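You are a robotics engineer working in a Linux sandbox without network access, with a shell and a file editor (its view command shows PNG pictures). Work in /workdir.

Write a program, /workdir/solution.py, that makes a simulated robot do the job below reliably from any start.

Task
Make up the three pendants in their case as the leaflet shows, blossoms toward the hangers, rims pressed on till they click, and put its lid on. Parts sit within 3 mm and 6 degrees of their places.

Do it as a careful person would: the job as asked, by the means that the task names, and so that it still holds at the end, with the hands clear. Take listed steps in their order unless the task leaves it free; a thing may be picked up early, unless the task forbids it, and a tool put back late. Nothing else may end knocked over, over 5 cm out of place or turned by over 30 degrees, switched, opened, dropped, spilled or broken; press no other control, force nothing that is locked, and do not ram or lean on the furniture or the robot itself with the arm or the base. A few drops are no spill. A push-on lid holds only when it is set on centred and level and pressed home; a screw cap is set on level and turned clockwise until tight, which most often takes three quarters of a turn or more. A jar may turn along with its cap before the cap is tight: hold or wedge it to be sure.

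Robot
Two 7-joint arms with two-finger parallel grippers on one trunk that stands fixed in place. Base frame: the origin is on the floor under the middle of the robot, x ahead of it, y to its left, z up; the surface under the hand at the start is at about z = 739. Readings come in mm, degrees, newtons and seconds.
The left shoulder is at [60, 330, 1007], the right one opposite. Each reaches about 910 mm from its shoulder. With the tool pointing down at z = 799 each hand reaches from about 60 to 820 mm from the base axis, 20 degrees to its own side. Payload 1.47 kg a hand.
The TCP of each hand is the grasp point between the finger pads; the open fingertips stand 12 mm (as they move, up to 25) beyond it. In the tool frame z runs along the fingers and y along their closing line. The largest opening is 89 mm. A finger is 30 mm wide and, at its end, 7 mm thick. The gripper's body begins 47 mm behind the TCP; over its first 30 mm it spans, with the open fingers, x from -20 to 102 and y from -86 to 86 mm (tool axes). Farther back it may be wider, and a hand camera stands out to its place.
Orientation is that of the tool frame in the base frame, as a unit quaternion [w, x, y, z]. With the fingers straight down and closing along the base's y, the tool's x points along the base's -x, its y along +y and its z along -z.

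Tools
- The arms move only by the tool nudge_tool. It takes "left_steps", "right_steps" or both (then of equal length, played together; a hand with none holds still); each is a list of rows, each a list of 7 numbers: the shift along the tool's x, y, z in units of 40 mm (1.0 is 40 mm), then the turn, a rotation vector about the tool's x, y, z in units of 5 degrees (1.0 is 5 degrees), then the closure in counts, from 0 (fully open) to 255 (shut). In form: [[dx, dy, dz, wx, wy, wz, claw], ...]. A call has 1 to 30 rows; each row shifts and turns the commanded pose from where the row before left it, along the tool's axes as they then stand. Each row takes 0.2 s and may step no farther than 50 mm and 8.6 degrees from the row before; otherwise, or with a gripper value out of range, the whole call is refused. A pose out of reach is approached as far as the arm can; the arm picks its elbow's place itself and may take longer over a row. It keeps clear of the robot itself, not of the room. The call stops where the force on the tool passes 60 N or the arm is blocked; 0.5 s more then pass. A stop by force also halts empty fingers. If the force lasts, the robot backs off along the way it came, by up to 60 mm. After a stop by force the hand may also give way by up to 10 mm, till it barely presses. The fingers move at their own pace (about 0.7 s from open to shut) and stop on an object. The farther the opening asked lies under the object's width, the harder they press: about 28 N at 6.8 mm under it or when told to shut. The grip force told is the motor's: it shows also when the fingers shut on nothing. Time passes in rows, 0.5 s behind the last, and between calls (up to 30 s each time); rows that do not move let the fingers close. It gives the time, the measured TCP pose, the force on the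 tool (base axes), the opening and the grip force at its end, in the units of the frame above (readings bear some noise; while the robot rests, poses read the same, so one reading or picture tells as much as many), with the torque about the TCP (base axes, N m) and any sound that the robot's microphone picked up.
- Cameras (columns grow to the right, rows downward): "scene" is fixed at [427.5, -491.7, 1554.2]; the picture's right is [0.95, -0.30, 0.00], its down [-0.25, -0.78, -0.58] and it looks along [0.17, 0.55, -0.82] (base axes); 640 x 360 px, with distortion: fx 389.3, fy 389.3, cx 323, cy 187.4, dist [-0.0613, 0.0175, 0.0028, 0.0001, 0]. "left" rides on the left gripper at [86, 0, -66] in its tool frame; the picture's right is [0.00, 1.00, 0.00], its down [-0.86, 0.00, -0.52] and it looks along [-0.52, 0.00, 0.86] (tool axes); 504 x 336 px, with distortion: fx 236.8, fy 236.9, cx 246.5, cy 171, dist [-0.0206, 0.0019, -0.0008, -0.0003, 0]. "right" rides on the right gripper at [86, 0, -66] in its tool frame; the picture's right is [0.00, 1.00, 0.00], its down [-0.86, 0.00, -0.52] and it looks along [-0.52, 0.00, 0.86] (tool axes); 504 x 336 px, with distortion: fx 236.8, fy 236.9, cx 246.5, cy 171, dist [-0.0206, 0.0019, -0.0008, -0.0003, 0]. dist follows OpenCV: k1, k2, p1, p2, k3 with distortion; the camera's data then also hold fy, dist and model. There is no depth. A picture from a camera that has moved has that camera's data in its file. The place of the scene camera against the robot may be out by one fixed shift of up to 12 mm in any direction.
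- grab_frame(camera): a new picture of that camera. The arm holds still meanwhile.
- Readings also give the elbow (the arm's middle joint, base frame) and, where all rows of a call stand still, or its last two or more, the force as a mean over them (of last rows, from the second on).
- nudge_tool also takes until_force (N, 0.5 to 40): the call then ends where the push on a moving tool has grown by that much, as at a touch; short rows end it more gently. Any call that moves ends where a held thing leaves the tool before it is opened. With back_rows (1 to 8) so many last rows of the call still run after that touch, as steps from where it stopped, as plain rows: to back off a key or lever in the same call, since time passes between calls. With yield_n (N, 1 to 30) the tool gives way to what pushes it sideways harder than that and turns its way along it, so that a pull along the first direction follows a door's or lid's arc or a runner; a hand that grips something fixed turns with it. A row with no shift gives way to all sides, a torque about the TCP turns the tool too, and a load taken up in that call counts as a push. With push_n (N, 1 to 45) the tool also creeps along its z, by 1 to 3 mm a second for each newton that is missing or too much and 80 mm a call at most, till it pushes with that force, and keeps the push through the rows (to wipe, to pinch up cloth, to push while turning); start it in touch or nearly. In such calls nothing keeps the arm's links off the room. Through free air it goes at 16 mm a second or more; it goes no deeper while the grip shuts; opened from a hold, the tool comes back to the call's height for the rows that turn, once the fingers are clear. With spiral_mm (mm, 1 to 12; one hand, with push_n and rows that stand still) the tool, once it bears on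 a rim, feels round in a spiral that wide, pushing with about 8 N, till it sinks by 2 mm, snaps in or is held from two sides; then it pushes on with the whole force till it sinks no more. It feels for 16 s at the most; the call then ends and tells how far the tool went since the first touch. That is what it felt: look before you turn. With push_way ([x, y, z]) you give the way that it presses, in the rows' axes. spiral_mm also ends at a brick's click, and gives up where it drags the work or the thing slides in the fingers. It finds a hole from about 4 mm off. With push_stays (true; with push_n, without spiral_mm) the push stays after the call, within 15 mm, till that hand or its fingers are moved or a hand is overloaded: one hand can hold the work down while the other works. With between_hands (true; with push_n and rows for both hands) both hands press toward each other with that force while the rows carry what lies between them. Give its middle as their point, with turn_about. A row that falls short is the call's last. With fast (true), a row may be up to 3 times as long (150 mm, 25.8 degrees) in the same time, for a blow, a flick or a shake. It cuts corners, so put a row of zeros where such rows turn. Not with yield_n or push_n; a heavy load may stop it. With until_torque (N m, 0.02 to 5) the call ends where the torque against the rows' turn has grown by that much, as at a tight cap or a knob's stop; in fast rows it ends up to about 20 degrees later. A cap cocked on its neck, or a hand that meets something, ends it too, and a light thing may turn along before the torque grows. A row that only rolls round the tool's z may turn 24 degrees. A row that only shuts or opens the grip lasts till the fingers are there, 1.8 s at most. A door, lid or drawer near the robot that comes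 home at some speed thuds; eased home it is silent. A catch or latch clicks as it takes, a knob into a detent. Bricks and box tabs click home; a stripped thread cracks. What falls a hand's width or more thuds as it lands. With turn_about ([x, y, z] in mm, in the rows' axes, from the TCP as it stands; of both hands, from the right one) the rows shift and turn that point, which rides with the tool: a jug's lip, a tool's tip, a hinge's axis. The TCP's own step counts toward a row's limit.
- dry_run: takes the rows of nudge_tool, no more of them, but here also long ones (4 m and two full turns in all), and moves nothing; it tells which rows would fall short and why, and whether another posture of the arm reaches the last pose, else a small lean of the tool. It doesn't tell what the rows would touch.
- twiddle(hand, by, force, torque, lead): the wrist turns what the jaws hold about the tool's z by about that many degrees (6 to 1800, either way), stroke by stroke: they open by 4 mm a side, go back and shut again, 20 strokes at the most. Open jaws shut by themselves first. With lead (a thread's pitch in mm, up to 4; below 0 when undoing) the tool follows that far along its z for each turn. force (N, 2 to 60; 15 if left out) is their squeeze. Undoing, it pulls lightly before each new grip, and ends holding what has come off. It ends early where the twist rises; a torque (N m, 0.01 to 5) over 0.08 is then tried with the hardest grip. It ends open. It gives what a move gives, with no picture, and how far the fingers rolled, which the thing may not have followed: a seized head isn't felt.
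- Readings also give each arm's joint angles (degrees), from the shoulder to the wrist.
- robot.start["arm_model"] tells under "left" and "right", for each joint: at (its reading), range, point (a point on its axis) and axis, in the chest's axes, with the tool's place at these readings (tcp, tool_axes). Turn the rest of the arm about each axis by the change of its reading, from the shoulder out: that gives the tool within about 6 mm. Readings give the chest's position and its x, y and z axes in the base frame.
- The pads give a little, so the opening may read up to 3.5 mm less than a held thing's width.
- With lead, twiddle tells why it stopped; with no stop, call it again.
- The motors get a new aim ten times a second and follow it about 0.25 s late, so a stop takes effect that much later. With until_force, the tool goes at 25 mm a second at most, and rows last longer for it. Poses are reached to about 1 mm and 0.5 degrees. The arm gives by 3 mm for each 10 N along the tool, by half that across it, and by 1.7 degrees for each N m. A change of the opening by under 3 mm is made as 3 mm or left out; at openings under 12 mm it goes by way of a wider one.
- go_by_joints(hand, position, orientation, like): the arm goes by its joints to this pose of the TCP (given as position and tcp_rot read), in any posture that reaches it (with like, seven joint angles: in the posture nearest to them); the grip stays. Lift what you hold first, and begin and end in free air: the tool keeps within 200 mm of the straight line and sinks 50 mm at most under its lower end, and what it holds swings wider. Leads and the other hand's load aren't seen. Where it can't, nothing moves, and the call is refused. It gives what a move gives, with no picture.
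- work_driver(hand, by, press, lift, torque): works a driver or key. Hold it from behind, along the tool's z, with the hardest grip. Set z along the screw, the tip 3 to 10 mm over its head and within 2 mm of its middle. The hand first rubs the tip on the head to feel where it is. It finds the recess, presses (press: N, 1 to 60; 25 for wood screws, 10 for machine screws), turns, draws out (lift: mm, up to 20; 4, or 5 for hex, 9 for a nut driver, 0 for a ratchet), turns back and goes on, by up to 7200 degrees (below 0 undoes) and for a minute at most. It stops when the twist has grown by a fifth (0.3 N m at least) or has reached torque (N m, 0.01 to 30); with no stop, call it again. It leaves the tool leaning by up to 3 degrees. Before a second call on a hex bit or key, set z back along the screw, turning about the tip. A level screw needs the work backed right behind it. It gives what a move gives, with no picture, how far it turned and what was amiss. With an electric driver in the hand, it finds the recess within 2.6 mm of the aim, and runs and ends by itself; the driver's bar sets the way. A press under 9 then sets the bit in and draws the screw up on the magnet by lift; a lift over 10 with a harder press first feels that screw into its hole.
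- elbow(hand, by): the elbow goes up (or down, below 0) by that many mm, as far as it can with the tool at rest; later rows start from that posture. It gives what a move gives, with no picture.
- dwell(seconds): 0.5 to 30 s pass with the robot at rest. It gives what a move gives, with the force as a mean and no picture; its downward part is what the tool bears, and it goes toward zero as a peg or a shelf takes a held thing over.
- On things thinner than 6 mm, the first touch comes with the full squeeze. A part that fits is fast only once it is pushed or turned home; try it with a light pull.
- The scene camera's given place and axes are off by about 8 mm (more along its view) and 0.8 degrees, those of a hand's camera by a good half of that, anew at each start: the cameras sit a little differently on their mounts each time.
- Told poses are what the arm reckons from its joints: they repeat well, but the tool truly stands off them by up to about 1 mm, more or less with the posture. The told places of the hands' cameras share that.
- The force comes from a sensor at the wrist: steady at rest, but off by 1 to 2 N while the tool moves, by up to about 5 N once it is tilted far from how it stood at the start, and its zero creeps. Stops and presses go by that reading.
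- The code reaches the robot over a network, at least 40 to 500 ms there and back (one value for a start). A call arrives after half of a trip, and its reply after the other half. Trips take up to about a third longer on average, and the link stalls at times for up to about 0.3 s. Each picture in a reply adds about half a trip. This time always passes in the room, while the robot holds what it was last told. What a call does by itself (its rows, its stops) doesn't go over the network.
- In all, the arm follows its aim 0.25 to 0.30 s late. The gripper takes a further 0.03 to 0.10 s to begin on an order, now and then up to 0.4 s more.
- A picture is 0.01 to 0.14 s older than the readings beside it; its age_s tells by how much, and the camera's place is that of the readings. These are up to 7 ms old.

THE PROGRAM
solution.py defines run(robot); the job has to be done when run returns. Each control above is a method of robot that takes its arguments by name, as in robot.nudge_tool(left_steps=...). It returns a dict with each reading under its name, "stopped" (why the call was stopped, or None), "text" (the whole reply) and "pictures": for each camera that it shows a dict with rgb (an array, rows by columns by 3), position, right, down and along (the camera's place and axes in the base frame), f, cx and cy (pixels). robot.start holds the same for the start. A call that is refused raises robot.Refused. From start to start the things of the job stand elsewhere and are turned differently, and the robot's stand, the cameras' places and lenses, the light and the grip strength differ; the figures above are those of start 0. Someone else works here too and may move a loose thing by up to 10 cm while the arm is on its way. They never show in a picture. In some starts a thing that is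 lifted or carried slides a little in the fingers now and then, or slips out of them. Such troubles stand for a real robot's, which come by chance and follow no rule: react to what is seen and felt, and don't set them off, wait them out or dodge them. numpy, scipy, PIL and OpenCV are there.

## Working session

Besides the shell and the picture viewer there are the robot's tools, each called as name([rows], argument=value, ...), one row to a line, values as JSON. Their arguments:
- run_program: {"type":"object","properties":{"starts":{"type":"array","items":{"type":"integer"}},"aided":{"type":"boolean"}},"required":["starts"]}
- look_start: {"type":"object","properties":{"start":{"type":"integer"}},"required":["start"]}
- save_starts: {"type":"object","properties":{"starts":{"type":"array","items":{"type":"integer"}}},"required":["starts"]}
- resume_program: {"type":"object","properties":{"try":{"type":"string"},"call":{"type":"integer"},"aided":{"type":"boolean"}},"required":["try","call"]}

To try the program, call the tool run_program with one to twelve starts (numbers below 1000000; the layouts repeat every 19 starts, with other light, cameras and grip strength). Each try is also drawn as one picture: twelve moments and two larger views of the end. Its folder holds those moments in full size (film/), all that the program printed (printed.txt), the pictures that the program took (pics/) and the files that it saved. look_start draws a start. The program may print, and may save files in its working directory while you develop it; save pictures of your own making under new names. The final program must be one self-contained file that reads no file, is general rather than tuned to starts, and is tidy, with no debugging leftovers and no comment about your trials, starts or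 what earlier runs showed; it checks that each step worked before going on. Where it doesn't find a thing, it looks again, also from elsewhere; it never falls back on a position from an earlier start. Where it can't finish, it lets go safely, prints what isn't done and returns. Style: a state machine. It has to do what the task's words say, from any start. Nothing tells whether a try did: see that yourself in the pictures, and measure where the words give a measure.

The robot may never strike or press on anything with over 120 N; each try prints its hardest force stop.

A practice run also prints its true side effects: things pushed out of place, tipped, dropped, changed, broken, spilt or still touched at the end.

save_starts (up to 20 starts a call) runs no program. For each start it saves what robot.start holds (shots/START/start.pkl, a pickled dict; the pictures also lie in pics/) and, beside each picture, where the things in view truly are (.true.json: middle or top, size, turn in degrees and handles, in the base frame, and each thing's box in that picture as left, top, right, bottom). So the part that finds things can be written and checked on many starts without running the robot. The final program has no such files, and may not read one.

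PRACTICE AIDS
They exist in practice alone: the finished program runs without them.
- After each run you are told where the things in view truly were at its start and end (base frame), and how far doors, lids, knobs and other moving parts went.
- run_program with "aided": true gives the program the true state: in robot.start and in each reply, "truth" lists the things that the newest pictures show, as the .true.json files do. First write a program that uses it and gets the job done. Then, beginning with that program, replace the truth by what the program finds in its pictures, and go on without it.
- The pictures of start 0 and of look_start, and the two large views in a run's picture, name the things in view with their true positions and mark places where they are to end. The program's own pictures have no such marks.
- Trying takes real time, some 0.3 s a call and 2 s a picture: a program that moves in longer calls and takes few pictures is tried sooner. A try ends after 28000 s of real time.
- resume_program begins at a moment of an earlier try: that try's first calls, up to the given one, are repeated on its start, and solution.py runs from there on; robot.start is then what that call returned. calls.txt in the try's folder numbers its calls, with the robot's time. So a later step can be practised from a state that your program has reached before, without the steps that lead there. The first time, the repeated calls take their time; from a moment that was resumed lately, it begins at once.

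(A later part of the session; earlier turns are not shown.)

```bash
cd /workdir/dev; cat p2.py; cat dbg.py; cat mk.sh
```

```text
# ---------------------------------------------------------------------- arms

class Setback(Exception):
    """A step did not go as expected."""


class Slip(Setback):
    """What was held has left the fingers."""


class Missing(Setback):
    """Something has to be looked for all over the table."""


class Arm:
    """One arm with its gripper and camera.

    Rows are steps from the commanded pose, which is not told: aim is its estimate.
    """
    WRIST_BACK, WRIST_OFFSET, SPAN = 247.0, 76.0, 634.0
    FULLY_OPEN = 88.8

    def __init__(self, robot, name, readings):
        self.robot, self.name, self.readings = robot, name, readings
        self.side = 1 if name == "left" else -1
        self.shoulder = np.add(readings["chest position"], readings["arm_model"][name]["point"][0])
        self.mount, self.heard = np.zeros(6), ""
        self.claw = self.counts(self.opening)
        self.aim = self.pose

    @property
    def pose(self):
        w, x, y, z = self.readings[self.name + "_tcp_rot"]
        return Pose(self.readings[self.name + "_position"], Rotation.from_quat([x, y, z, w]).as_matrix())

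    @property
    def opening(self):
        return self.readings[self.name + "_grip_width"]

    @property
    def contorted(self):
        """Whether the arm has drifted far from its plain elbow-up posture."""
        return (np.abs(self.readings[self.name + "_joint angles"][::2]) > [100, 55, 90, 168]).any()

    def counts(self, opening):
        return int(np.clip(round(255 * (1 - opening / self.FULLY_OPEN)), 0, 255))

    def bearing(self, point):
        x, y = point[:2] - self.shoulder[:2]
        return np.degrees(np.arctan2(y, x))

    def outward(self, point):
        """The yaw at which the wrist is in the middle of its range: camera away from the shoulder."""
        return self.bearing(point) + 180

    def roll(self, pose):
        return wrap(pose.yaw - self.outward(pose([0, 0, -self.WRIST_BACK])))

    def overreach(self, pose):
        """How much too far from the shoulder a pose lies (below 0: in reach)."""
        x, y, z = pose.inverse(self.shoulder)
        return np.hypot(z + self.WRIST_BACK, np.hypot(x, y) - self.WRIST_OFFSET) - self.SPAN

    def in_reach(self, pose):
        """The pose, drawn toward the shoulder as far as needed."""
        inward = rotation(z=self.bearing(pose.p)) @ [-1, 0, 0]
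        for _ in range(3):
            pose = pose.moved(inward * 1.2 * max(self.overreach(pose), 0))
        return pose

    def line(self, start, end, step):
        """Poses along a straight line, on which the wrist turns the way round that its range allows."""
        turn = wrap(end.yaw - start.yaw)
        swing = wrap(self.bearing(end.p) - self.bearing(start.p)) + self.roll(end) - self.roll(start)
        turn += 360 * round((swing - turn) / 360)
        first, last = (rotation_vector(rotation(z=-p.yaw) @ p.R @ DOWN) for p in (start, end))
        count = int(max(length(end.p - start.p) / step, np.hypot(turn, length(last - first)) / 7)) + 1
        return [Pose(start.p + k * (end.p - start.p),
                     rotation(z=start.yaw + k * turn) @ rotation(*first + k * (last - first)) @ DOWN)
                for k in np.arange(1, count + 1) / count]

    def note(self, reply):
        self.readings.update(reply)
        self.heard += reply.get("heard") or ""
        return reply

    def play(self, poses, **options):
        """One call along the poses. Gives why it was stopped, or None."""
        steps = [a.inverse @ b for a, b in zip([self.aim] + poses, poses)]
        rows = [[*(s.p / 40).tolist(), *(rotation_vector(s.R) / 5).tolist(), self.claw] for s in steps]
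        stopped = self.note(self.robot.nudge_tool(**{self.name + "_steps": rows}, **options))["stopped"]
        aim, pose = poses[-1], self.pose
        if stopped:
            aim = min(poses, key=lambda p: abs(p.p[2] - pose.p[2])).at_z(pose.p[2])
        shift, turn = pose.p - aim.p, rotation_vector(pose.R @ aim.R.T)
        share = 0.25 if length(shift) < 1.5 and length(turn) < 0.7 else 1.0
        self.aim = Pose(aim.p + share * shift, rotation(*share * turn) @ aim.R)
        if "left the tool" in (stopped or ""):
            raise Slip(f"something slipped out of the {self.name} hand")
        return stopped

    def move(self, *goals, step=40.0, leeway=8.0):
        """Through free air, by way of the goals; the arm may fall short by leeway."""
        def filled(corners):
            return [pose for ends in zip([self.aim] + corners, corners) for pose in self.line(*ends, step)]
        poses = filled([self.in_reach(pose) for pose in filled(list(goals))[:-1]] + [goals[-1]] * 3)
        while poses:
            stretch, poses = poses[:30], poses[30:]
            stopped = self.play(stretch)
            miss = self.aim.inverse @ stretch[-1]
            if stopped or length(miss.p) > leeway or length(rotation_vector(miss.R)) > leeway / 2:
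                raise Setback(f"the {self.name} arm did not get there ({stopped or 'fell short'})")
            poses = filled(poses)

    def swing(self, goal):
        """By the joints, into the plain elbow-up posture. For an empty hand high over the table."""
        x, y, z = goal([0, 0, -self.WRIST_BACK]) - self.shoulder
        bend = np.clip(np.hypot(np.hypot(x, y) - self.WRIST_OFFSET, z) / 650, 0, 1)
        like = [-self.side * self.bearing(goal.p), 60 * bend - 20, 0, 190 - 130 * bend, 0, 50,
                self.side * self.roll(goal)]
        self.note(self.robot.go_by_joints(
            hand=self.name, position=goal.p.tolist(), like=[float(angle) for angle in like],
            orientation=np.roll(Rotation.from_matrix(goal.R).as_quat(), 1).tolist()))
        self.aim = self.pose
        if length(self.aim.p - goal.p) > 10:
            raise Setback(f"the {self.name} arm did not swing there")

    def grip(self, opening):
        self.claw = self.counts(opening)
        self.play([self.aim] * 2)

    def touch(self, goal, force=4.0):
        """Sink toward a pose until the push has grown by force. Tells if it touched."""
        step = max(length(goal.p - self.aim.p) / 29, 1.0)
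        return bool(self.play(self.line(self.aim, goal, step), until_force=force))

    @property
    def pressing_way(self):
        """The way to press without dragging: under load the arm gives by turning about its shoulder."""
        drop, reach = self.shoulder[2] - self.aim.p[2], length((self.aim.p - self.shoulder)[:2])
        return rotation(z=self.bearing(self.aim.p)) @ [-drop, 0, -reach] / np.hypot(drop, reach)

    def press(self, force, step=2.0):
        """From a touch, push down with this force and ease off again."""
        start, way = self.aim, self.pressing_way
        poses = [start.moved(way * depth) for depth in np.arange(step, 8 + 1.3 * force, step)]
        if not self.play(poses, until_force=force):
            self.aim = poses[-1]
            self.play(poses[::-6] + [start] * 2)

    def feel_round(self):
        """Search in a small spiral for the place where what is held sinks."""
        way = (self.aim.R.T @ self.pressing_way).tolist()
        self.play([self.aim] * 6, push_n=10, push_way=way, spiral_mm=2.5)

    def lift(self, height):
        """Straight up from a contact, which may have left the commanded pose below the true one."""
        self.play([self.aim.raised(height * share) for share in (0.5, 1, 1, 1)])

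    def look(self):
        picture = self.note(self.robot.grab_frame(camera=self.name))["pictures"][self.name]
        return View(picture, self.pose, self.opening, self.mount)


def hand_points(opening):
    """Points on the fingers, the camera and the gripper's body, in the tool frame."""
    y, z = opening / 2, fingertip(opening)
    finger = [(y, z), (y + 7, z), (y + 8, z - 12), (y + 14, z - 24), (y + 22, z - 42), (y + 42, z - 60)]
    return np.array([[x, sign * b, c] for x in (-15, -5, 5, 15) for sign in (1, -1) for b, c in finger]
                    + [[x, b, -47] for x in (72, 102) for b in (-17, 17)]
                    + [[x, b, -85] for x in (-55, 40) for b in (-55, 0, 55)]
                    + [[-60, b, -135] for b in (-40, 0, 40)], float)


def lowest_tip(tool, opening):
    return tool(hand_points(opening)[:48])[:, 2].min()


# ======== development instrumentation
import pickle, time, traceback, builtins
LOG = open('log.txt', 'w'); SHOTS = []; TRUTH = {}; CTX = {'state': '', 'job': None, 'calls': 0}
def log(*a):
    LOG.write(' '.join(str(x) for x in a) + '\n'); LOG.flush()
def r1(x, n=1): return np.round(np.asarray(x, float), n).tolist()
def print(*a): builtins.print(*a); log('PRINT', *a)
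def tname(t): return 'glazed case lid' if t.kind == 'lid' else f"{t.form} " + dict(setting='brass setting', glass='picture glass', rim='bronze rim')[t.kind]
def terr(t, pose):
    q = TRUTH.get(tname(t))
    if not q or pose is None: return None
    d = pose([0, 6.2 * (t.kind == 'setting'), q['size'][2] / 2]) - q['centre']
    return r1(d[:2]), r1(d[2] if q['tilt'] > 2 else pose.p[2] - q['foot_top_z'][0]), r1(wrap(pose.yaw - q['yaw'], 360 if t.kind in ('setting', 'glass') else t.period or 1e-3)), 'tilt', r1(pose.tilt), q['tilt']
class Spy:
    def __init__(s, r): s.r, s.start, s.Refused = r, r.start, r.Refused
    def __getattr__(s, n):
        def f(**k):
            o = getattr(s.r, n)(**k); CTX['calls'] += 1
            for t in o.get('truth') or []: TRUTH[t['name']] = t
            if n != 'grab_frame':
                h = k.get('hand') or ('left' if 'left_steps' in k else 'right')
                opt = {a: b for a, b in k.items() if a in ('until_force', 'push_n', 'spiral_mm')}
                known = ('stopped', 'text', 'clock', 'pictures', 'truth', 'chest')
                extra = {a: b for a, b in o.items() if not a.startswith(known + ('left', 'right'))}
                log('   ', CTX['calls'], o['clock'], n[:2], h[0], len(k.get(h + '_steps', [])), opt or '', o[h + '_position'], 'F', o[h + '_wrist_force'], ('T', o[h + '_torque']) if opt else '', 'w', o[h + '_grip_width'], 'q', [round(a) for a in o[h + '_joint angles']], (o['stopped'] or '')[:150], extra or '')
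                if o.get('heard'): log('      HEARD', o['heard'])
            return o
        return f
_look = Arm.look
def look(self):
    v = _look(self); j = CTX['job']
    SHOTS.append(dict(v.picture, rgb=cv2.imencode('.png', np.asarray(v.picture['rgb']))[1], tag=CTX['state'], thing=str(j.thing), done=[t.done for t in j.table.things], hand=self.name, p=v.tool.p, R=v.tool.R, width=v.opening, mount=self.mount, held=j.held and (j.held.p, j.held.R), last=j.thing and j.thing.last and (j.thing.last.p, j.thing.last.R), poses=[t.pose and (t.pose.p, t.pose.R) for t in j.table.things], truth=list(TRUTH.values()), z=j.table.z, scale=j.table.scale, case=j.table.case and (j.table.case.p, j.table.case.R)))
    log('    shot', len(SHOTS) - 1)
    return v
Arm.look = look
_fit = fit
def fit(edges, pose, views, slack, *a, **k):
    s, p = _fit(edges, pose, views, slack, *a, **k)
    import sys
    who = sys._getframe(1).f_code.co_name
    if who == 'locate': who = sys._getframe(2).f_code.co_name
    if who not in ('identify', 'sight_case', '<genexpr>', 'read_face'): log('    fit', who, round(s, 2), r1(p.p, 2), 'yaw', r1(p.yaw), 'tilt', r1(p.tilt), 'moved', r1(p.p - pose.p, 2), r1(wrap(p.yaw - pose.yaw)))
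    return s, p
_sight = sight_case
def sight_case(*a):
    s, p = _sight(*a); log('    sight', round(s, 2), r1(p.p), r1(p.yaw)); return s, p
_cal = calibrate
def calibrate(series):
    o = _cal(series); log('    calib', r1(o, 3), [r1(s[0][0].mount, 2) for s in series]); return o
_ident = Table.identify
def identify(self, place, views, radius):
    o = _ident(self, place, views, radius); log('    ident', r1(place, 0), ' '.join('%s%s%2d' % (p.kind[0], p.form[0], 100 * s) for p, (s, _) in zip(self.parts, o))); return o
Table.identify = identify
Table.dbg = []
_th = Table.hunt
def thunt(self, t, *a):
    o = _th(self, t, *a); log('    SCORE hunt', round(o[0], 2), 'over' * o[2], terr(t, o[1])); return o
Table.hunt = thunt
def wrap_state(name):
    f = getattr(Job, name)
    def g(self):
        CTX['state'], CTX['job'] = name, self; t0 = time.process_time()
        log('==', name, self.thing)
        o = f(self); t = self.thing
        if name == 'find':
            for x in self.table.things: log('    found', x, x.done, terr(x, x.pose))
        if name == 'choose' and o is State.LOOK:
            p = self.plan; log('    plan', t, p.arm.name, 'roll', round(p.arm.roll(t.pose @ p.grip)), 'grip', round(p.grip.yaw), 'tilt', round(p.grip.tilt), 'h', r1(lowest_tip(p.grip, p.width)), 'cost', r1(self.planner.cost(p.arm, t.pose @ p.grip, p.width, [t])), 'turn', p.turn, 'spot', p.spot and r1(p.spot.p, 0), 'FLIP' * p.turn_over)
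        if name in ('look', 'check'): log('    ERR', name, t, terr(t, t.pose))
        if name in ('pick', 'aim'): log('    ERR held', t, 'excess', r1(self.arm.opening - self.plan.width), terr(t, self.arm.pose @ self.held), r1(self.held.p, 2))
        if name == 'hunt': log('    HUNT', t, 'h', r1(t.pose.p[2] - self.table.z), 'in case', r1(self.table.case.inverse(t.pose.p)), 'from last', r1(length((t.pose.p - t.last.p)[:2])), 'done', t.done)
        if name == 'check' and t.pose:
            d = self.table.seat(t).turned(self.plan.turn).inverse @ t.pose; log('    REL', r1(d.p), r1(wrap(d.yaw)), 'tilt', r1(d.tilt))
        if name == 'aim': log('    goal', r1(self.goal.p, 2), 'tool', r1((self.goal.turned(self.plan.turn) @ self.held.inverse).p, 2))
        if name == 'check' and TRUTH.get('pendant case') and TRUTH.get(tname(t)):
            c = TRUTH['pendant case']; self.table.case, keep = Pose.level([*c['centre'][:2], c['foot_top_z'][0]], c['yaw']), self.table.case
            log('    TRUE seat-minus-thing', t, terr(t, self.table.seat(t)), TRUTH[tname(t)]['foot_top_z'], 'case', c['centre'], c['yaw']); self.table.case = keep
        if time.process_time() - t0 > 3: log('    cpu', round(time.process_time() - t0, 1))
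        return o
    setattr(Job, name, g)
for s_ in State:
    if s_ is not State.END: wrap_state(s_.name.lower())
def run(robot):
    try: Job(Spy(robot)).run()
    except Exception: print(traceback.format_exc()[-900:])
    for k in range(0, len(SHOTS), 80): pickle.dump(SHOTS[k:k + 80], open('shots%d.pkl' % (k // 80), 'wb'))
#!/bin/sh
cd /workdir/dev
cat p1.py p2.py p3.py p4.py > prog.py
if [ "$1" = final ]; then cp prog.py ../solution.py; else cat prog.py dbg.py $1 > ../solution.py; fi
python -m py_compile prog.py && echo built
```

```bash
cd /workdir/dev; sed -n 1,420p p1.py
```

```text
"""Make up three pendants in their case and put the lid on.

The hand cameras survey the table and are calibrated on the case. Then, in the
leaflet's order, each part is looked at, picked, measured in the fingers,
lowered into its place by feel and checked; rims and lid are pressed home.
Lengths are in mm, angles in degrees, forces in N, poses in the base frame.
"""
import enum
from contextlib import suppress
from dataclasses import dataclass, replace
from functools import cached_property
from itertools import product

import cv2
import numpy as np
from scipy.optimize import least_squares, linear_sum_assignment
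from scipy.spatial import cKDTree
from scipy.spatial.transform import Rotation


# ------------------------------------------------------------------ geometry

DOWN = np.diag([-1.0, 1.0, -1.0])


def rotation(x=0.0, y=0.0, z=0.0):
    """The rotation matrix of a rotation vector."""
    return cv2.Rodrigues(np.radians([x, y, z]).astype(float))[0]


def rotation_vector(matrix):
    return Rotation.from_matrix(matrix).as_rotvec(degrees=True)


def wrap(angle, period=360.0):
    return (angle + period / 2) % period - period / 2


def length(vector):
    return np.linalg.norm(vector, axis=-1)


def best(scored):
    """Of tuples that begin with a score, the one with the highest."""
    return max(scored, key=lambda entry: entry[0])


def grid(xs, ys):
    """All pairs (x, y), in an array of len(ys) x len(xs) x 2."""
    return np.stack(np.meshgrid(xs, ys), -1).astype(float)


def at_height(xy, z):
    xy = np.asarray(xy, float)
    return np.concatenate([xy, np.broadcast_to(z, xy.shape[:-1])[..., None]], -1)


class Pose:
    """A position p and an orientation R."""

    def __init__(self, p=(0, 0, 0), R=np.eye(3)):
        self.p, self.R = np.array(p, float), R

    @staticmethod
    def level(p, yaw):
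        return Pose(p, rotation(z=yaw))

    @staticmethod
    def tool(p, yaw, pitch=0.0, lean=0.0):
        """Fingers down. At yaw 0 the camera is on the robot's side. Pitch swings the
        fingers toward the camera's side, lean along their closing line."""
        return Pose(p, rotation(z=yaw) @ rotation(x=lean) @ rotation(y=pitch) @ DOWN)

    def __matmul__(self, other):
        return Pose(self.p + self.R @ other.p, self.R @ other.R)

    def __call__(self, points):
        return np.asarray(points, float) @ self.R.T + self.p

    @property
    def inverse(self):
        return Pose(-self.R.T @ self.p, self.R.T)

    @property
    def yaw(self):
        return np.degrees(np.arctan2(-self.R[0, 1], self.R[1, 1]))

    @property
    def tilt(self):
        return np.degrees(np.arccos(min(1.0, abs(self.R[2, 2]))))

    def moved(self, shift):
        return Pose(self.p + shift, self.R)

    def raised(self, dz):
        return self.moved([0, 0, dz])

    def at_z(self, z):
        return self.raised(z - self.p[2])

    def turned(self, angle):
        """Turned about its own z axis."""
        return Pose(self.p, self.R @ rotation(z=angle))


@dataclass(frozen=True)
class Outline:
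    """An ellipse or, with a corner radius, a rounded rectangle; a, b are half sizes."""
    a: float
    b: float
    corner: float = None

    def grown(self, d):
        return Outline(self.a + d, self.b + d, self.corner and max(self.corner + d, 0.5))

    def sample(self, spacing=1.5):
        """Points along the outline and their outward normals."""
        a, b, r = self.a, self.b, self.corner

        def steps(span):
            n = max(1, round(span / spacing))
            return (np.arange(n) + 0.5) / n
        if r is None:
            t = steps((a + b) * np.pi / 4) * np.pi / 2
            points = np.c_[a * np.cos(t), b * np.sin(t)]
            normals = np.c_[b * np.cos(t), a * np.sin(t)]
        else:
            u, v, t = steps(a - r), steps(b - r), steps(r * np.pi / 2) * np.pi / 2
            arc = np.c_[np.cos(t), np.sin(t)]
            points = np.r_[np.c_[a + 0 * v, v * (b - r)], arc * r + [a - r, b - r],
                           np.c_[u * (a - r), b + 0 * u]]
            normals = np.r_[np.c_[1 + 0 * v, 0 * v], arc, np.c_[0 * u, 1 + 0 * u]]
        mirrors = [(1, 1), (-1, 1), (-1, -1), (1, -1)]
        normals = normals / length(normals)[:, None]
        return np.vstack([points * m for m in mirrors]), np.vstack([normals * m for m in mirrors])

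    def distance(self, xy):
        """About how far points lie outside the outline (below 0: inside)."""
        if self.corner is None:
            return length(xy) * (1 - 1 / np.maximum(length(xy / [self.a, self.b]), 1e-6))
        q = np.abs(xy) - [self.a - self.corner, self.b - self.corner]
        return length(np.maximum(q, 0)) + np.minimum(q.max(-1), 0) - self.corner

    def width(self, angle):
        """The width between two pads that close along this direction."""
        way = np.array([np.cos(np.radians(angle)), np.sin(np.radians(angle))])
        return 2 * (self.sample(0.5)[0] @ way).max()

    def prism(self, bottom, top):
        points = self.sample(4.0)[0]
        return np.r_[at_height(points, bottom), at_height(points, top)]


# ---------------------------------------------------------- the things' shapes
# Proportions of the kit. Its actual size is measured on the case. A thing's
# origin is the middle of its underside; +y is the way to hanger and blossom.

SHAPES = {"oval": Outline(15.2, 20.85), "round": Outline(17.85, 17.85),
          "square": Outline(16.1, 16.1, 5.0)}
SYMMETRY = {"oval": 180, "round": 0, "square": 90}
POCKETS = {"oval": (-67.0, -5.72), "round": (0.0, -5.72), "square": (67.0, -5.72)}
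MAT_BORDER = 6.58
PLINTH, PLINTH_TOP = Outline(109.8, 45.65, 3.0), 14.5
FELT, FELT_TOP = Outline(102.1, 37.9, 3.0), 21.1
LID, LID_TOP, LID_WALL = Outline(108.76, 44.5, 1.5), 28.2, 5.4
KNOB, KNOB_BOTTOM, KNOB_TOP = Outline(8.45, 8.45), 37.0, 46.2
EYE, EYE_HOLE, EYE_OFFSET, EYE_TOP = Outline(5.56, 5.56), Outline(2.9, 2.9), 6.85, 2.6
BORDER = {"setting": 2.0, "glass": 0.08, "rim": 4.1}
WALL_TOP = {"setting": 8.1, "glass": 7.6, "rim": 8.3}
DOME_RISE = 3.8
SETTING_FLOOR = 3.5
FENCE_TOP, PIN_TOP = 3.0, 7.0
# The flower, in parts of the glass's half sizes: the blossom's x, y and radius;
# each leaf's x, y, half length and lean.
BLOSSOM = (0.0, 0.31, 0.48)
LEAVES = ((-0.235, -0.315, 0.28, -25), (0.3, -0.37, 0.28, 25),
          (-0.17, -0.65, 0.18, -15), (0.22, -0.685, 0.18, 20))
# The outline of the rose, which alone shows how the round glass is turned.
ROSE = ((-5.6, 15.1), (-6.6, 14.4), (-7.2, 12.4), (-9.7, 10.7), (-8.8, 5.6), (-7.7, 4.2),
        (-8.2, 1.2), (-7.0, -1.6), (-7.0, -2.8), (-8.5, -3.2), (-8.8, -4.0), (-5.6, -7.1),
        (-0.7, -8.1), (-1.1, -10.4), (-5.6, -10.2), (-6.4, -11.0), (-4.8, -12.3), (-1.0, -13.4),
        (0.3, -15.7), (0.2, -13.5), (4.0, -13.4), (6.3, -11.5), (3.8, -10.9), (0.1, -12.0),
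        (0.2, -9.2), (5.2, -9.0), (8.0, -7.2), (9.7, -5.1), (9.3, -4.3), (6.7, -4.1),
        (2.1, -6.0), (1.0, -5.9), (1.7, -3.7), (4.1, -2.6), (7.4, -2.4), (9.9, 1.0),
        (9.6, 2.9), (8.4, 4.2), (8.7, 6.9), (7.9, 7.9), (8.6, 11.3), (8.2, 12.3),
        (7.0, 12.9), (3.7, 12.6), (0.2, 14.7), (-2.7, 14.2))

NEAR, FAR, ALL = 1, -1, 0


def edge_row(outline, z, side, spacing=1.5, centre=(0, 0), keep=None, brighter=0):
    """Samples of an edge, as rows of point, outward normal, side and polarity.

    side tells where the edge shows: on the side NEAR the camera, the FAR one or ALL round.
    brighter is 1 if the outside is the brighter side, -1 if the inside is, 0 if unknown.
    """
    points, normals = outline.sample(spacing)
    if keep:
        chosen = keep(points, normals)
        points, normals = points[chosen], normals[chosen]
    ones = np.ones(len(points))
    return np.c_[points + centre, z * ones, normals, 0 * ones, side * ones, brighter * ones]


def straight(points, normals):
    return np.abs(normals).max(1) > 0.999


def clear_of_fence(shape):
    """Selects the stretches of a pocket's outline on which no fence stands."""
    def keep(points, normals):
        angle = np.degrees(np.arctan2(points[:, 1] / shape.b, np.abs(points[:, 0]) / shape.a))
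        return (np.abs(angle) < 27) | ((angle > 70) & (angle < 80))
    return keep


def case_edges():
    rows = [edge_row(shape.grown(MAT_BORDER), FELT_TOP, ALL, 2.0, POCKETS[name],
                     clear_of_fence(shape), brighter=-1) for name, shape in SHAPES.items()]
    return np.vstack(rows + [edge_row(FELT, FELT_TOP - 0.4, FAR, 4.0, keep=straight),
                             edge_row(PLINTH, PLINTH_TOP, FAR, 4.0, keep=straight)])


def lid_edges(on_table=True):
    inner = LID.grown(-LID_WALL)
    rows = [edge_row(LID, 0.0, NEAR, 3.0, keep=straight),
            edge_row(LID.grown(-0.2), LID_TOP, FAR, 3.0, keep=straight),
            edge_row(inner, LID_TOP - 0.2, NEAR, 3.0, keep=straight),
            edge_row(KNOB, KNOB_TOP - 0.2, FAR), edge_row(KNOB, KNOB_BOTTOM, NEAR)]
    if on_table:
        rows.append(edge_row(inner.grown(0.15), 0.0, FAR, 3.0, keep=straight))
    return np.vstack(rows)


def eye_edges(shape, overturned):
    centre = (0, shape.b + BORDER["setting"] + EYE_OFFSET)
    top = WALL_TOP["setting"] + 0.3 if overturned else EYE_TOP

    def free(points, normals):
        return normals[:, 1] > -0.6
    return np.vstack([edge_row(EYE, top - EYE_TOP + 0.1, NEAR, 1.0, centre, free),
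                      edge_row(EYE, top, FAR, 1.0, centre, free),
                      edge_row(EYE_HOLE, top - 0.6, ALL, 1.0, centre)])


def dome(shape, xy):
    """The points of a glass's top over xy, and how far out they lie (1 at its edge)."""
    out = length(xy) / np.maximum(length(xy) - shape.distance(xy), 1.0)
    return at_height(xy, WALL_TOP["glass"] + DOME_RISE * np.clip(1 - out ** 2, 0, 1)), out


def rose_edges():
    rows = []
    for a, b in zip(np.array(ROSE), np.roll(ROSE, -1, 0)):
        count = max(1, round(length(b - a)))
        points, _ = dome(SHAPES["round"], a + np.outer((np.arange(count) + 0.5) / count, b - a))
        rows += [[*point, *(b - a)[::-1] * [1, -1] / length(b - a), 0, ALL, 1] for point in points]
    return np.array(rows)


def part_edges(kind, shape, seated=False):
    """The edges of a part, without eye or flower; seated: without the hidden foot."""
    outer, top = shape.grown(BORDER[kind]), WALL_TOP[kind]
    foot = [] if seated else [edge_row(outer, 0.1, NEAR)]
    if kind == "glass":
        return np.vstack(foot + [edge_row(outer, top, ALL, brighter=-1)])
    if kind == "setting":
        return np.vstack(foot + [edge_row(outer.grown(-0.15), top + 0.3, FAR),
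                                 edge_row(outer.grown(-0.9), top - 1.0, ALL),
                                 edge_row(outer.grown(-0.9), 3.2, FAR)])
    return np.vstack(foot + [edge_row(outer.grown(-0.2), top - 0.15, FAR),
                             edge_row(outer.grown(-5.23), top + 0.15, NEAR),
                             edge_row(outer.grown(-4.4), 4.16, FAR)])


def groove_edges(shape):
    return edge_row(shape.grown(BORDER["rim"] - 1.8), WALL_TOP["rim"], ALL)


def bead_points(shape):
    return at_height(shape.grown(BORDER["rim"] - 2.2).sample(5.0)[0], WALL_TOP["rim"] + 0.2)


def underside_edges(kind, shape):
    """The edges of a part that lies upside down; its origin is then below its top face."""
    outer, top = shape.grown(BORDER[kind]), WALL_TOP[kind] + 0.3
    if kind == "glass":
        return np.vstack([edge_row(outer, DOME_RISE, NEAR), edge_row(outer, DOME_RISE + top, ALL)])
    rows = [edge_row(outer, 0.1, NEAR), edge_row(outer, top, ALL)]
    if kind == "rim":
        rows += [groove_edges(shape), edge_row(outer.grown(-5.2), 0.1, FAR)]
    return np.vstack(rows)


def scaled(edges, scale):
    return edges * np.r_[scale, scale, scale, np.ones(5)]


def fingertip(opening):
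    """How far the fingertips stand beyond the TCP at this opening."""
    return np.interp(opening, [0, 19, 33, 40, 47, 54, 68, 89],
                     [24.4, 25.0, 24.3, 23.8, 23.1, 21.9, 18.8, 11.8])


def finger_boxes(opening):
    """The corners of boxes that enclose the two fingers, in the tool frame."""
    y, z = opening / 2, fingertip(opening)
    spans = [(16, y - 0.3, y + 7.5, z - 45, z + 0.5), (16, y, y + 14, z - 50, z - 16),
             (14, y, y + 40, z - 62, z - 42)]
    return [np.array([[a, sign * b, c] for a in (-x, x) for b in (y0, y1) for c in (z0, z1)])
            for x, y0, y1, z0, z1 in spans for sign in (1, -1)]


# -------------------------------------------------------------------- vision

def lookup(image, uv, method=cv2.INTER_LINEAR):
    if not uv.size:
        return np.zeros(uv.shape[:-1] + image.shape[2:], np.float32)
    uv = uv.astype(np.float32)
    return cv2.remap(image, uv[..., 0], uv[..., 1], method)


def blur(image, sigma):
    return cv2.GaussianBlur(image, (0, 0), sigma)


def gradients(image):
    smooth = blur(image, 0.5)
    return cv2.Scharr(smooth, -1, 1, 0) / 32, cv2.Scharr(smooth, -1, 0, 1) / 32


def edge_field(image, valid):
    """Sharp edges as (cos, sin) of twice their direction, and their strength (0 to 1)."""
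    gx, gy = (g - blur(g, 2.5) for g in gradients(image))
    xx, yy, xy = (blur(product.sum(2), 0.7) for product in (gx * gx, gy * gy, gx * gy))
    total = cv2.dilate(xx + yy, np.ones((3, 3))) + 2 * np.median((xx + yy)[valid]) + 0.3
    return np.dstack([xx - yy, 2 * xy, xx + yy]) / total[..., None]


class View:
    """A hand camera's picture.

    tool is the TCP's pose at that moment. mount is the camera's shift and turn from its
    told place; all views of a camera share this array, and the calibration fills it in.
    """

    def __init__(self, picture, tool, opening, mount):
        self.picture, self.tool, self.opening, self.mount = picture, tool, opening, mount
        self.told = self.told_pose(picture)
        self.rgb = np.asarray(picture["rgb"], np.float32)

    @staticmethod
    def told_pose(picture):
        u, _, v = np.linalg.svd(np.array([picture[k] for k in ("right", "down", "along")], float).T)
        return Pose(picture["position"], u @ v)

    @property
    def camera(self):
        return self.told @ Pose(self.mount[:3], rotation(*self.mount[3:]))

    @cached_property
    def gradient(self):
        return gradients(self.rgb)

    @cached_property
    def brightness(self):
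        return blur(self.rgb.mean(2), 2.5) + 15

    @cached_property
    def edges(self):
        return edge_field(self.rgb, self.free() > 0)

    @cached_property
    def specks(self):
        """Where small bright spots show, such as the beads on a rim (0 to 1)."""
        light = blur(np.log(self.rgb.mean(2) + 20), 0.8)
        xx, yy, xy = (cv2.Sobel(light, -1, *order) / 4 for order in ((2, 0), (0, 2), (1, 1)))
        peaks = np.clip((-(xx + yy) / 2 - np.hypot((xx - yy) / 2, xy)) / 0.04 - 0.4, 0, 1)
        return cv2.dilate(peaks, cv2.getStructuringElement(cv2.MORPH_ELLIPSE, (5, 5))) * self.free()

    def project(self, points):
        return self.pixels(self.camera.inverse(points))

    def pixels(self, local):
        """Where points that are given in the camera's frame show."""
        lens, depth = self.picture, np.maximum(local[..., 2], 1.0)
        x, y = local[..., 0] / depth, local[..., 1] / depth
        k1, k2, p1, p2, k3 = lens.get("dist", (0,) * 5)
        r = np.minimum(x * x + y * y, 4.0)
        gain = 1 + r * (k1 + r * (k2 + r * k3))
        u = x * gain + 2 * p1 * x * y + p2 * (r + 2 * np.minimum(x * x, 4.0))
        v = y * gain + 2 * p2 * x * y + p1 * (r + 2 * np.minimum(y * y, 4.0))
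        return np.stack([lens["cx"] + lens["f"] * u, lens["cy"] + lens.get("fy", lens["f"]) * v], -1)

    def free(self, hidden_by=(), margin=2):
        """A mask of the pixels that neither the fingers nor the given convex bodies cover."""
        covered = np.zeros(self.rgb.shape[:2], np.uint8)
        for body in [self.tool(box) for box in finger_boxes(self.opening)] + list(hidden_by):
            corners = np.clip(self.project(body), -3000, 3000).round().astype(np.int32)
            cv2.fillConvexPoly(covered, cv2.convexHull(corners), 1)
        covered[[0, 1, -2, -1]] = covered[:, [0, 1, -2, -1]] = 1
        return 1.0 - cv2.dilate(covered, np.ones((2 * margin + 1,) * 2, np.uint8)).astype(np.float32)

    def visible(self, edges, pose, free):
        """The edge samples in sight: rows, points, pixels, pixel normals, d pixel / d point."""
        points, normals = pose(edges[:, :3]), edges[:, 3:6] @ pose.R.T
        to_camera = self.camera.p - points
        facing = (to_camera * normals).sum(1) / length(to_camera)
        uv = self.project(points)
        seen = (edges[:, 6] == ALL) | (edges[:, 6] * facing > 0.03)
        seen &= lookup(free, uv[None], cv2.INTER_NEAREST)[0] > 0
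        points, normals, uv = points[seen], normals[seen], uv[seen]
        slope = (self.project(points[:, None] + 0.1 * np.eye(3)) - uv[:, None]) / 0.1
        along = np.einsum("nk,nkj->nj", np.cross(pose.R[:, 2], normals), slope)
        across = along[:, ::-1] * [-1, 1] / (length(along)[:, None] + 1e-9)
        across *= np.sign(np.einsum("nk,nkj,nj->n", normals, slope, across))[:, None]
        return edges[seen], points, uv, across, slope

    def marks(self, edges, pose, free, reach):
        """Find the picture's edge near each sample in sight, up to twice reach away (pixels).
```

```bash
cd /workdir/dev; sed -n 420,720p p1.py
```

```text
        """Find the picture's edge near each sample in sight, up to twice reach away (pixels).

        Gives points, pixels, pixel normals, d offset / d point, offsets and weights.
        """
        seen, points, uv, across, slope = self.visible(edges, pose, free)
        pull = np.einsum("nkj,nj->nk", slope, across)
        steps = np.arange(-2 * reach - 1, 2 * reach + 1.01, 0.5)
        line = uv[:, None] + steps[:, None] * across[:, None]
        rise = sum(lookup(g, line, cv2.INTER_CUBIC) * across[:, k, None, None]
                   for k, g in enumerate(self.gradient))
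        strength = np.sqrt((rise ** 2).mean(2)) * (seen[:, 7:] * rise.sum(2) >= 0)
        weight = strength / (strength + 0.08 * lookup(self.brightness, uv[:, None]) + 1e-6)
        before, here, after = strength[:, :-2], strength[:, 1:-1], strength[:, 2:]
        weight, steps = weight[:, 1:-1] * ((here > before) & (here >= after)), steps[1:-1]
        peak = np.arange(len(uv)), (weight * np.exp(-0.5 * (steps / reach) ** 2)).argmax(1)
        bend = np.minimum(before[peak] - 2 * here[peak] + after[peak], -1e-6)
        offset = steps[peak[1]] + np.clip((before - after)[peak] / bend, -1, 1) / 4
        return points, uv, across, pull, offset, weight[peak]

    def follow(self, field, points, normals, tangents, sides):
        """How well an edge field follows a model, for many poses of its samples at once."""
        camera = self.camera
        axes, rays = np.float32(camera.R), points - np.float32(camera.p)
        seen = sides * np.einsum("nmk,nmk->nm", rays, normals) <= 0
        local, way = rays @ axes, tangents @ axes
        x, y = (way[..., k] * local[..., 2] - local[..., k] * way[..., 2] for k in (0, 1))
        found = lookup(field, self.pixels(local))
        along = (found[..., 0] * (y * y - x * x) - found[..., 1] * 2 * x * y) / (x * x + y * y + 1e-6)
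        return (along * seen).sum(1) / (seen.sum(1) + 1)

    def plan(self, points, steepest=58.0):
        """The picture laid out on a grid of points, and how far each point can be trusted."""
        uv, ray = self.project(points), points - self.camera.p
        upright = -ray[..., 2] / length(ray)
        trust = lookup(self.free(margin=7), uv, cv2.INTER_NEAREST)
        trust *= np.clip((upright - np.cos(np.radians(steepest))) * 5, 0, 1)
        uv = np.clip(uv, 0, np.array(self.rgb.shape[1::-1]) - 1)
        return lookup(self.rgb, uv), trust.astype(np.float32)


def agreement(edges, pose, views, shifts=np.zeros((1, 2)), masks=None):
    """How well the pictures' edges follow the model (up to 1), for each level shift of it."""
    total, count = np.zeros(len(shifts)), 0.1 * len(edges)
    for view, free in zip(views, masks or [view.free() for view in views]):
        _, points, uv, across, slope = view.visible(edges, pose, free)
        camera = view.camera
        farther = 1 + np.outer(shifts @ camera.R[:2, 2], 1 / camera.inverse(points)[:, 2])
        moves = np.tensordot(shifts, slope[:, :2], (1, 1)) / np.maximum(farther, 0.2)[..., None]
        found = lookup(view.edges, uv + moves)
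        x, y = across.T
        total += found[..., 0] @ (x * x - y * y) + found[..., 1] @ (2 * x * y)
        count += len(uv)
    return total / count


def search(edges, pose, views, radius, step, turns=(0,), hidden_by=()):
    """The best agreement, with its pose, among shifts and turns of a pose."""
    line = np.arange(-radius, radius + step / 2, step)
    shifts, masks = grid(line, line).reshape(-1, 2), [view.free(hidden_by) for view in views]
    scores = np.array([agreement(edges, pose.turned(t), views, shifts, masks) for t in turns])
    i, j = np.unravel_index(scores.argmax(), scores.shape)
    return scores[i, j], pose.turned(turns[i]).moved(at_height(shifts[j], 0))


def fit(edges, pose, views, slack, reaches=(2, 1.5, 1, 1), hidden_by=()):
    """Fit a model to the pictures' edges; gives the agreement and the pose.

    slack tells how far the pose may be out: level shift, height, tilt, yaw.
    """
    spread = np.array(slack, float)[[0, 0, 1, 2, 2, 3]] + 1e-3
    masks, total = [view.free(hidden_by) for view in views], np.zeros(6)
    for reach in reaches:
        marks = [view.marks(edges, pose, free, reach) for view, free in zip(views, masks)]
        points, _, _, pull, offset, weight = (np.concatenate(column) for column in zip(*marks))
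        J, step = np.c_[pull, np.radians(np.cross(points - pose.p, pull))], np.zeros(6)
        for tolerance in np.array([1.0, 0.6, 0.4, 0.3, 0.3]) * reach:
            w = 4 * weight ** 2 / (1 + ((offset - J @ step) / tolerance) ** 2) / reach ** 2
            step = np.linalg.solve(J.T @ (J * w[:, None]) + np.diag(spread ** -2.0),
                                   J.T @ (w * offset) - total / spread ** 2)
        total += step
        pose = Pose(pose.p + step[:3], rotation(*step[3:]) @ pose.R)
    return agreement(edges, pose, views, masks=masks)[0], pose


def leaders(scores, xy, count, each):
    """The indices of the best scores, with no more than each from one patch of the table."""
    patches = np.floor(xy / 18) @ [1, 1000]
    order = np.lexsort((-scores, patches))
    order = order[np.arange(len(order)) - np.searchsorted(patches[order], patches[order]) < each]
    return order[np.argsort(-scores[order])[:count]]


def credit(attitude):
    """Seen edge on, a ring fits any straight edge, so such a fit counts for less."""
    return 0.7 + 0.3 * attitude[..., 2, 2]


def roam(edges, beads, pose, views, radius, height, random):
    """Poses of any attitude, around and over a pose, at which a model fits well.

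    Many random poses climb in the pictures' blurred edges, which are sharpened step by step.
    beads are the points, if any, at which the thing shows bright specks.
    """
    a, b = np.abs(edges[:, :2]).max(0)
    swing = 1 / np.array([b, a, max(a, b) / 2])
    edges = edges[np.linspace(0, len(edges) - 1, 90).astype(int)]
    model = np.float32([edges[:, :3], edges[:, 3:6], np.cross([0, 0, 1], edges[:, 3:6])])

    def attitudes(states):
        return pose.R @ Rotation.from_euler("XYZ", states[..., 3:]).as_matrix()

    def rate(states, fields):
        turns = np.float32(attitudes(states))
        points, normals, tangents = model[:, None] @ turns.transpose(0, 2, 1)
        points += states[:, None, :3]
        spots, total = beads @ turns.transpose(0, 2, 1) + states[:, None, :3], 0.0
        for view, (field, specks) in zip(views, fields):
            total += view.follow(field, points, normals, tangents, edges[:, 6])
            total += lookup(specks, view.project(spots)).sum(1) / (3 * len(beads) + 1)
        return credit(turns) * total
    places = pose.p + random.uniform([-radius, -radius, 0], [radius, radius, height], (40000, 3))
    states = np.c_[places, random.laplace(0, [6, 6, 10], places.shape) * swing]
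    for sigma, count, each, tries in ((3.0, 600, 16, 40), (1.8, 200, 8, 60), (0.9, 70, 4, 100)):
        fields = [(blur(view.edges[..., :2] * view.free()[..., None], sigma), blur(view.specks, sigma))
                  for view in views]
        scores = np.concatenate([rate(some, fields) for some in np.array_split(states, 40)])
        chosen = leaders(scores, states[:, :2], count, each)
        states, scores = states[chosen], scores[chosen]
        for _ in range(tries):
            trials = states + random.normal(0, 0.4 * sigma, states.shape) * np.r_[1, 1, 2, 2 * swing]
            rated = rate(trials, fields)
            states[rated > scores] = trials[rated > scores]
            scores = np.maximum(rated, scores)
    return [Pose(state[:3], attitudes(state)) for state in states[leaders(scores, states[:, :2], 16, 2)]]


def sight_case(pose, view, radius):
    """The case in the picture of a camera that is not yet calibrated."""
    edges, ray = case_edges(), pose.p - view.camera.p
    found = [search(edges[::2], pose.moved(ray * k), [view], radius, 2.0, (-3, 0, 3))
             for k in np.arange(-0.12, 0.13, 0.03)]
    return best(fit(edges, pose, [view], (10, 15, 1.5, 5), (4, 3, 2, 1.5, 1, 1))
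                for _, pose in sorted(found, key=lambda entry: entry[0])[-3:])


def calibrate(series):
    """Fill in the cameras' mounts from a series of (view, pose of the case in it) for each.

    Gives the table's height, the kit's scale and the largest error that is left (pixels).
    """
    marks = [[] for _ in series]
    for rows, sightings in zip(marks, series):
        for view, pose in sightings:
            points, uv, across, _, offset, weight = view.marks(case_edges(), pose, view.free(), 1)
            rows.append((view, pose.inverse(points), uv + across * offset[:, None], across, weight))

    def errors(x):
        found = []
        for rows, own in zip(marks, x[2:].reshape(-1, 9)):
            case = Pose.level([*own[6:8], x[0]], own[8])
            for view, points, uv, across, weight in rows:
                view.mount[:] = own[:6]
                found.append(weight * ((view.project(case(points * x[1])) - uv) * across).sum(1))
        return found

    def residuals(x):
        mounts = x[2:].reshape(-1, 9)[:, :6] / [5, 5, 8, 0.6, 0.6, 0.6]
        return np.concatenate(errors(x) + [0.3 * mounts.ravel()])
    last = [sightings[-1] for sightings in series]
    first = np.concatenate([[last[0][1].p[2], 1.0]]
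                           + [np.r_[view.mount, pose.p[:2], pose.yaw] for view, pose in last])
    x = least_squares(residuals, first, loss="soft_l1", f_scale=0.2, x_scale="jac").x
    return x[0], x[1], max(np.percentile(np.abs(error), 70) for error in errors(x))


def read_flower(shape, pose, scale, views, period):
    """Read a glass's flower: how well it shows (up to 1) and the turn that aligns the pose with it."""
    line = np.arange(-21, 21.1, 0.5)
    xy = grid(line, line)
    top, radius = dome(shape, xy)
    leaf, bloom, seen = (np.zeros(radius.shape, np.float32) for _ in range(3))
    for view in views:
        uv = view.project(pose(top * scale))
        free = lookup(view.free(), uv, cv2.INTER_NEAREST) * (radius < 0.88)
        border = (free > 0) & (radius > 0.7)
        if border.sum() > 100:
            tint = np.log(lookup(view.rgb, uv) + 8)
            tint -= tint.mean(2, keepdims=True)
            tint -= np.median(tint[border], 0)
            green = np.minimum(tint[..., 1] - tint[..., 0], tint[..., 1] - tint[..., 2])
            leaf += free * np.clip(green / 0.25, 0, 1)
            bloom += free * np.clip(length(tint) / 0.2 - 0.7, 0, 1) * (green < 0)
            seen += free
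    leaf, bloom = leaf / np.maximum(seen, 1), bloom / np.maximum(seen, 1)
    size, unit = np.array([shape.a, shape.b]), xy[length(xy) < 5] / 5
    disc = (unit * BLOSSOM[2] + BLOSSOM[:2]) * size
    blades = np.vstack([(unit * [half, half / 3]) @ rotation(z=lean).T[:2, :2] + (x, y)
                        for x, y, half, lean in LEAVES]) * size
    turns = np.arange(0, 360, period or 0.5)
    spin = np.array([rotation(z=t)[:2, :2] for t in turns])

    def cover(image, spots):
        return lookup(image, (np.einsum("tij,nj->tni", spin, spots) - line[0]) * 2).mean(1)
    leaves, blossom = cover(leaf, blades), cover(bloom, disc)
    i = (leaves + blossom).argmax()
    return min(2 * leaves[i], 1.0) * min(1.5 * blossom[i], 1.0), turns[i]


def read_eye(edges, pose, views, period):
    """Find a setting's eye: how well it shows and the turn that aligns the pose with it."""
    masks = [view.free() for view in views]
    shifts = grid([-0.7, 0, 0.7], [-0.7, 0, 0.7]).reshape(-1, 2)
    turns = np.arange(0, 360, period or 3)
    scores = [agreement(edges, pose.turned(t), views, shifts, masks).max() for t in turns]
    return max(scores), turns[np.argmax(scores)]


class TableMap:
    """Pictures laid out on the table's plane, one cell to the millimetre."""
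    XS, YS = np.arange(220.0, 940.0), np.arange(-620.0, 560.0)

    def __init__(self, views, z):
        self.views, self.z = views, z

    def cells(self, height, step=1):
        return at_height(grid(self.XS[::step], self.YS[::step]), self.z + height)

    def peaks(self, score, step, least, apart):
        """The places where a map of scores peaks, best first."""
        size = int(apart / step) | 1
        rows, columns = np.nonzero((score == cv2.dilate(score, np.ones((size, size)))) & (score > least))
        order = np.argsort(-score[rows, columns])
        return [(r, c, np.array([self.XS[c * step], self.YS[r * step], self.z]))
                for r, c in zip(rows[order], columns[order])]

    def rings(self, height=6.0):
        """The places around which the edges run in a ring of a part's size."""
        xy = grid(np.arange(-27, 28), np.arange(-27, 28))
        band = (length(xy) > 14) & (length(xy) < 24.5)
        angle = 2 * np.arctan2(xy[..., 1], xy[..., 0])
        kernels = [(f(angle) * band / band.sum()).astype(np.float32) for f in (np.cos, np.sin)]
        total, weight = 0.0, 0.3
        for view in self.views:
            image, trust = view.plan(self.cells(height))
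            if trust.any():
                edges = edge_field(image, trust > 0) * trust[..., None]
                total = total + sum(cv2.filter2D(edges[..., k], -1, kernels[k]) for k in (0, 1))
                weight = weight + cv2.blur(trust, (41, 41))
        return [place for _, _, place in self.peaks(blur(total / weight, 1.5), 1, 0.04, 41)]

    def frames(self, tint, pattern, height, span):
        """Poses at which a large pattern stands out in a tint, a weighting of the logarithms of the colours.

        pattern selects pairs of areas among points in its frame: one with more of the tint, one with less.
        """
        step = 4
        cells, total, weight = self.cells(height, step), 0.0, 1e-3
        for view in self.views:
            image, trust = view.plan(cells, 62.0)
            if trust.any():
                value, share = np.log(image + 10) @ tint, trust * (400 / length(cells - view.camera.p)) ** 10
                total, weight = total + (value - np.median(value[trust > 0])) * share, weight + share
        image = (total / weight).astype(np.float32)
        xy = at_height(grid(np.arange(-34, 35), np.arange(-34, 35)) * step, 0)

        def contrast(more, less):
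            kernel = np.float32(more / more.sum() - less / less.sum())
            return cv2.filter2D(image, -1, kernel, borderType=cv2.BORDER_CONSTANT)
        yaws = np.arange(0, span, 5)
        scores = np.min([[contrast(*areas) for areas in pattern((xy @ rotation(z=yaw))[..., :2])]
                         for yaw in yaws], 1)
        return [Pose.level(place, yaws[scores[:, r, c].argmax()])
                for r, c, place in self.peaks(scores.max(0), step, 0.03, 100)[:6]]

    def cases(self):
        """Where dark green felt with three gaps shows."""
        def pattern(xy):
            felt = np.min([SHAPES[n].distance(xy - POCKETS[n]) for n in SHAPES], 0) > MAT_BORDER
            felt &= FELT.distance(xy) < 0
            return [(felt, ~felt & (FELT.distance(xy) < 16))]
        return self.frames([-1.5, 1, 0], pattern, FELT_TOP, 360)

    def lids(self):
        """Where a dark, not green frame of the lid's size shows."""
        def pattern(xy):
            out = np.abs(LID.distance(xy) + LID_WALL / 2)
            walls = (np.concatenate([xy, -xy], -1) - [LID.a, LID.b] * 2).argmax(-1)
            return [((walls == k) & (out < 5), (walls == k) & (np.abs(out - 22) < 6)) for k in range(4)]
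        return self.frames([0.5, -1.5, 0], pattern, LID_TOP / 2, 180)

    def clutter(self, step=4):
        """The cells where all views see sharp edges or which none sees: anything but bare table."""
        cells, least = self.cells(0.0, step), np.inf
        for view in self.views:
            gx, gy = (g - blur(g, 2.5) for g in view.gradient)
            contrast = blur(np.sqrt((gx * gx + gy * gy).mean(2)) / view.brightness, 0.7)
            sharp = view.edges[..., 2] * np.minimum(contrast / 0.04, 1)
            busy = lookup(cv2.dilate(blur(sharp, 2.0), np.ones((7, 7))), view.project(cells))
            least = np.minimum(least, np.where(view.plan(cells, 62.0)[1] > 0, busy, np.inf))
        return cells[least > 0.3][:, :2]
```

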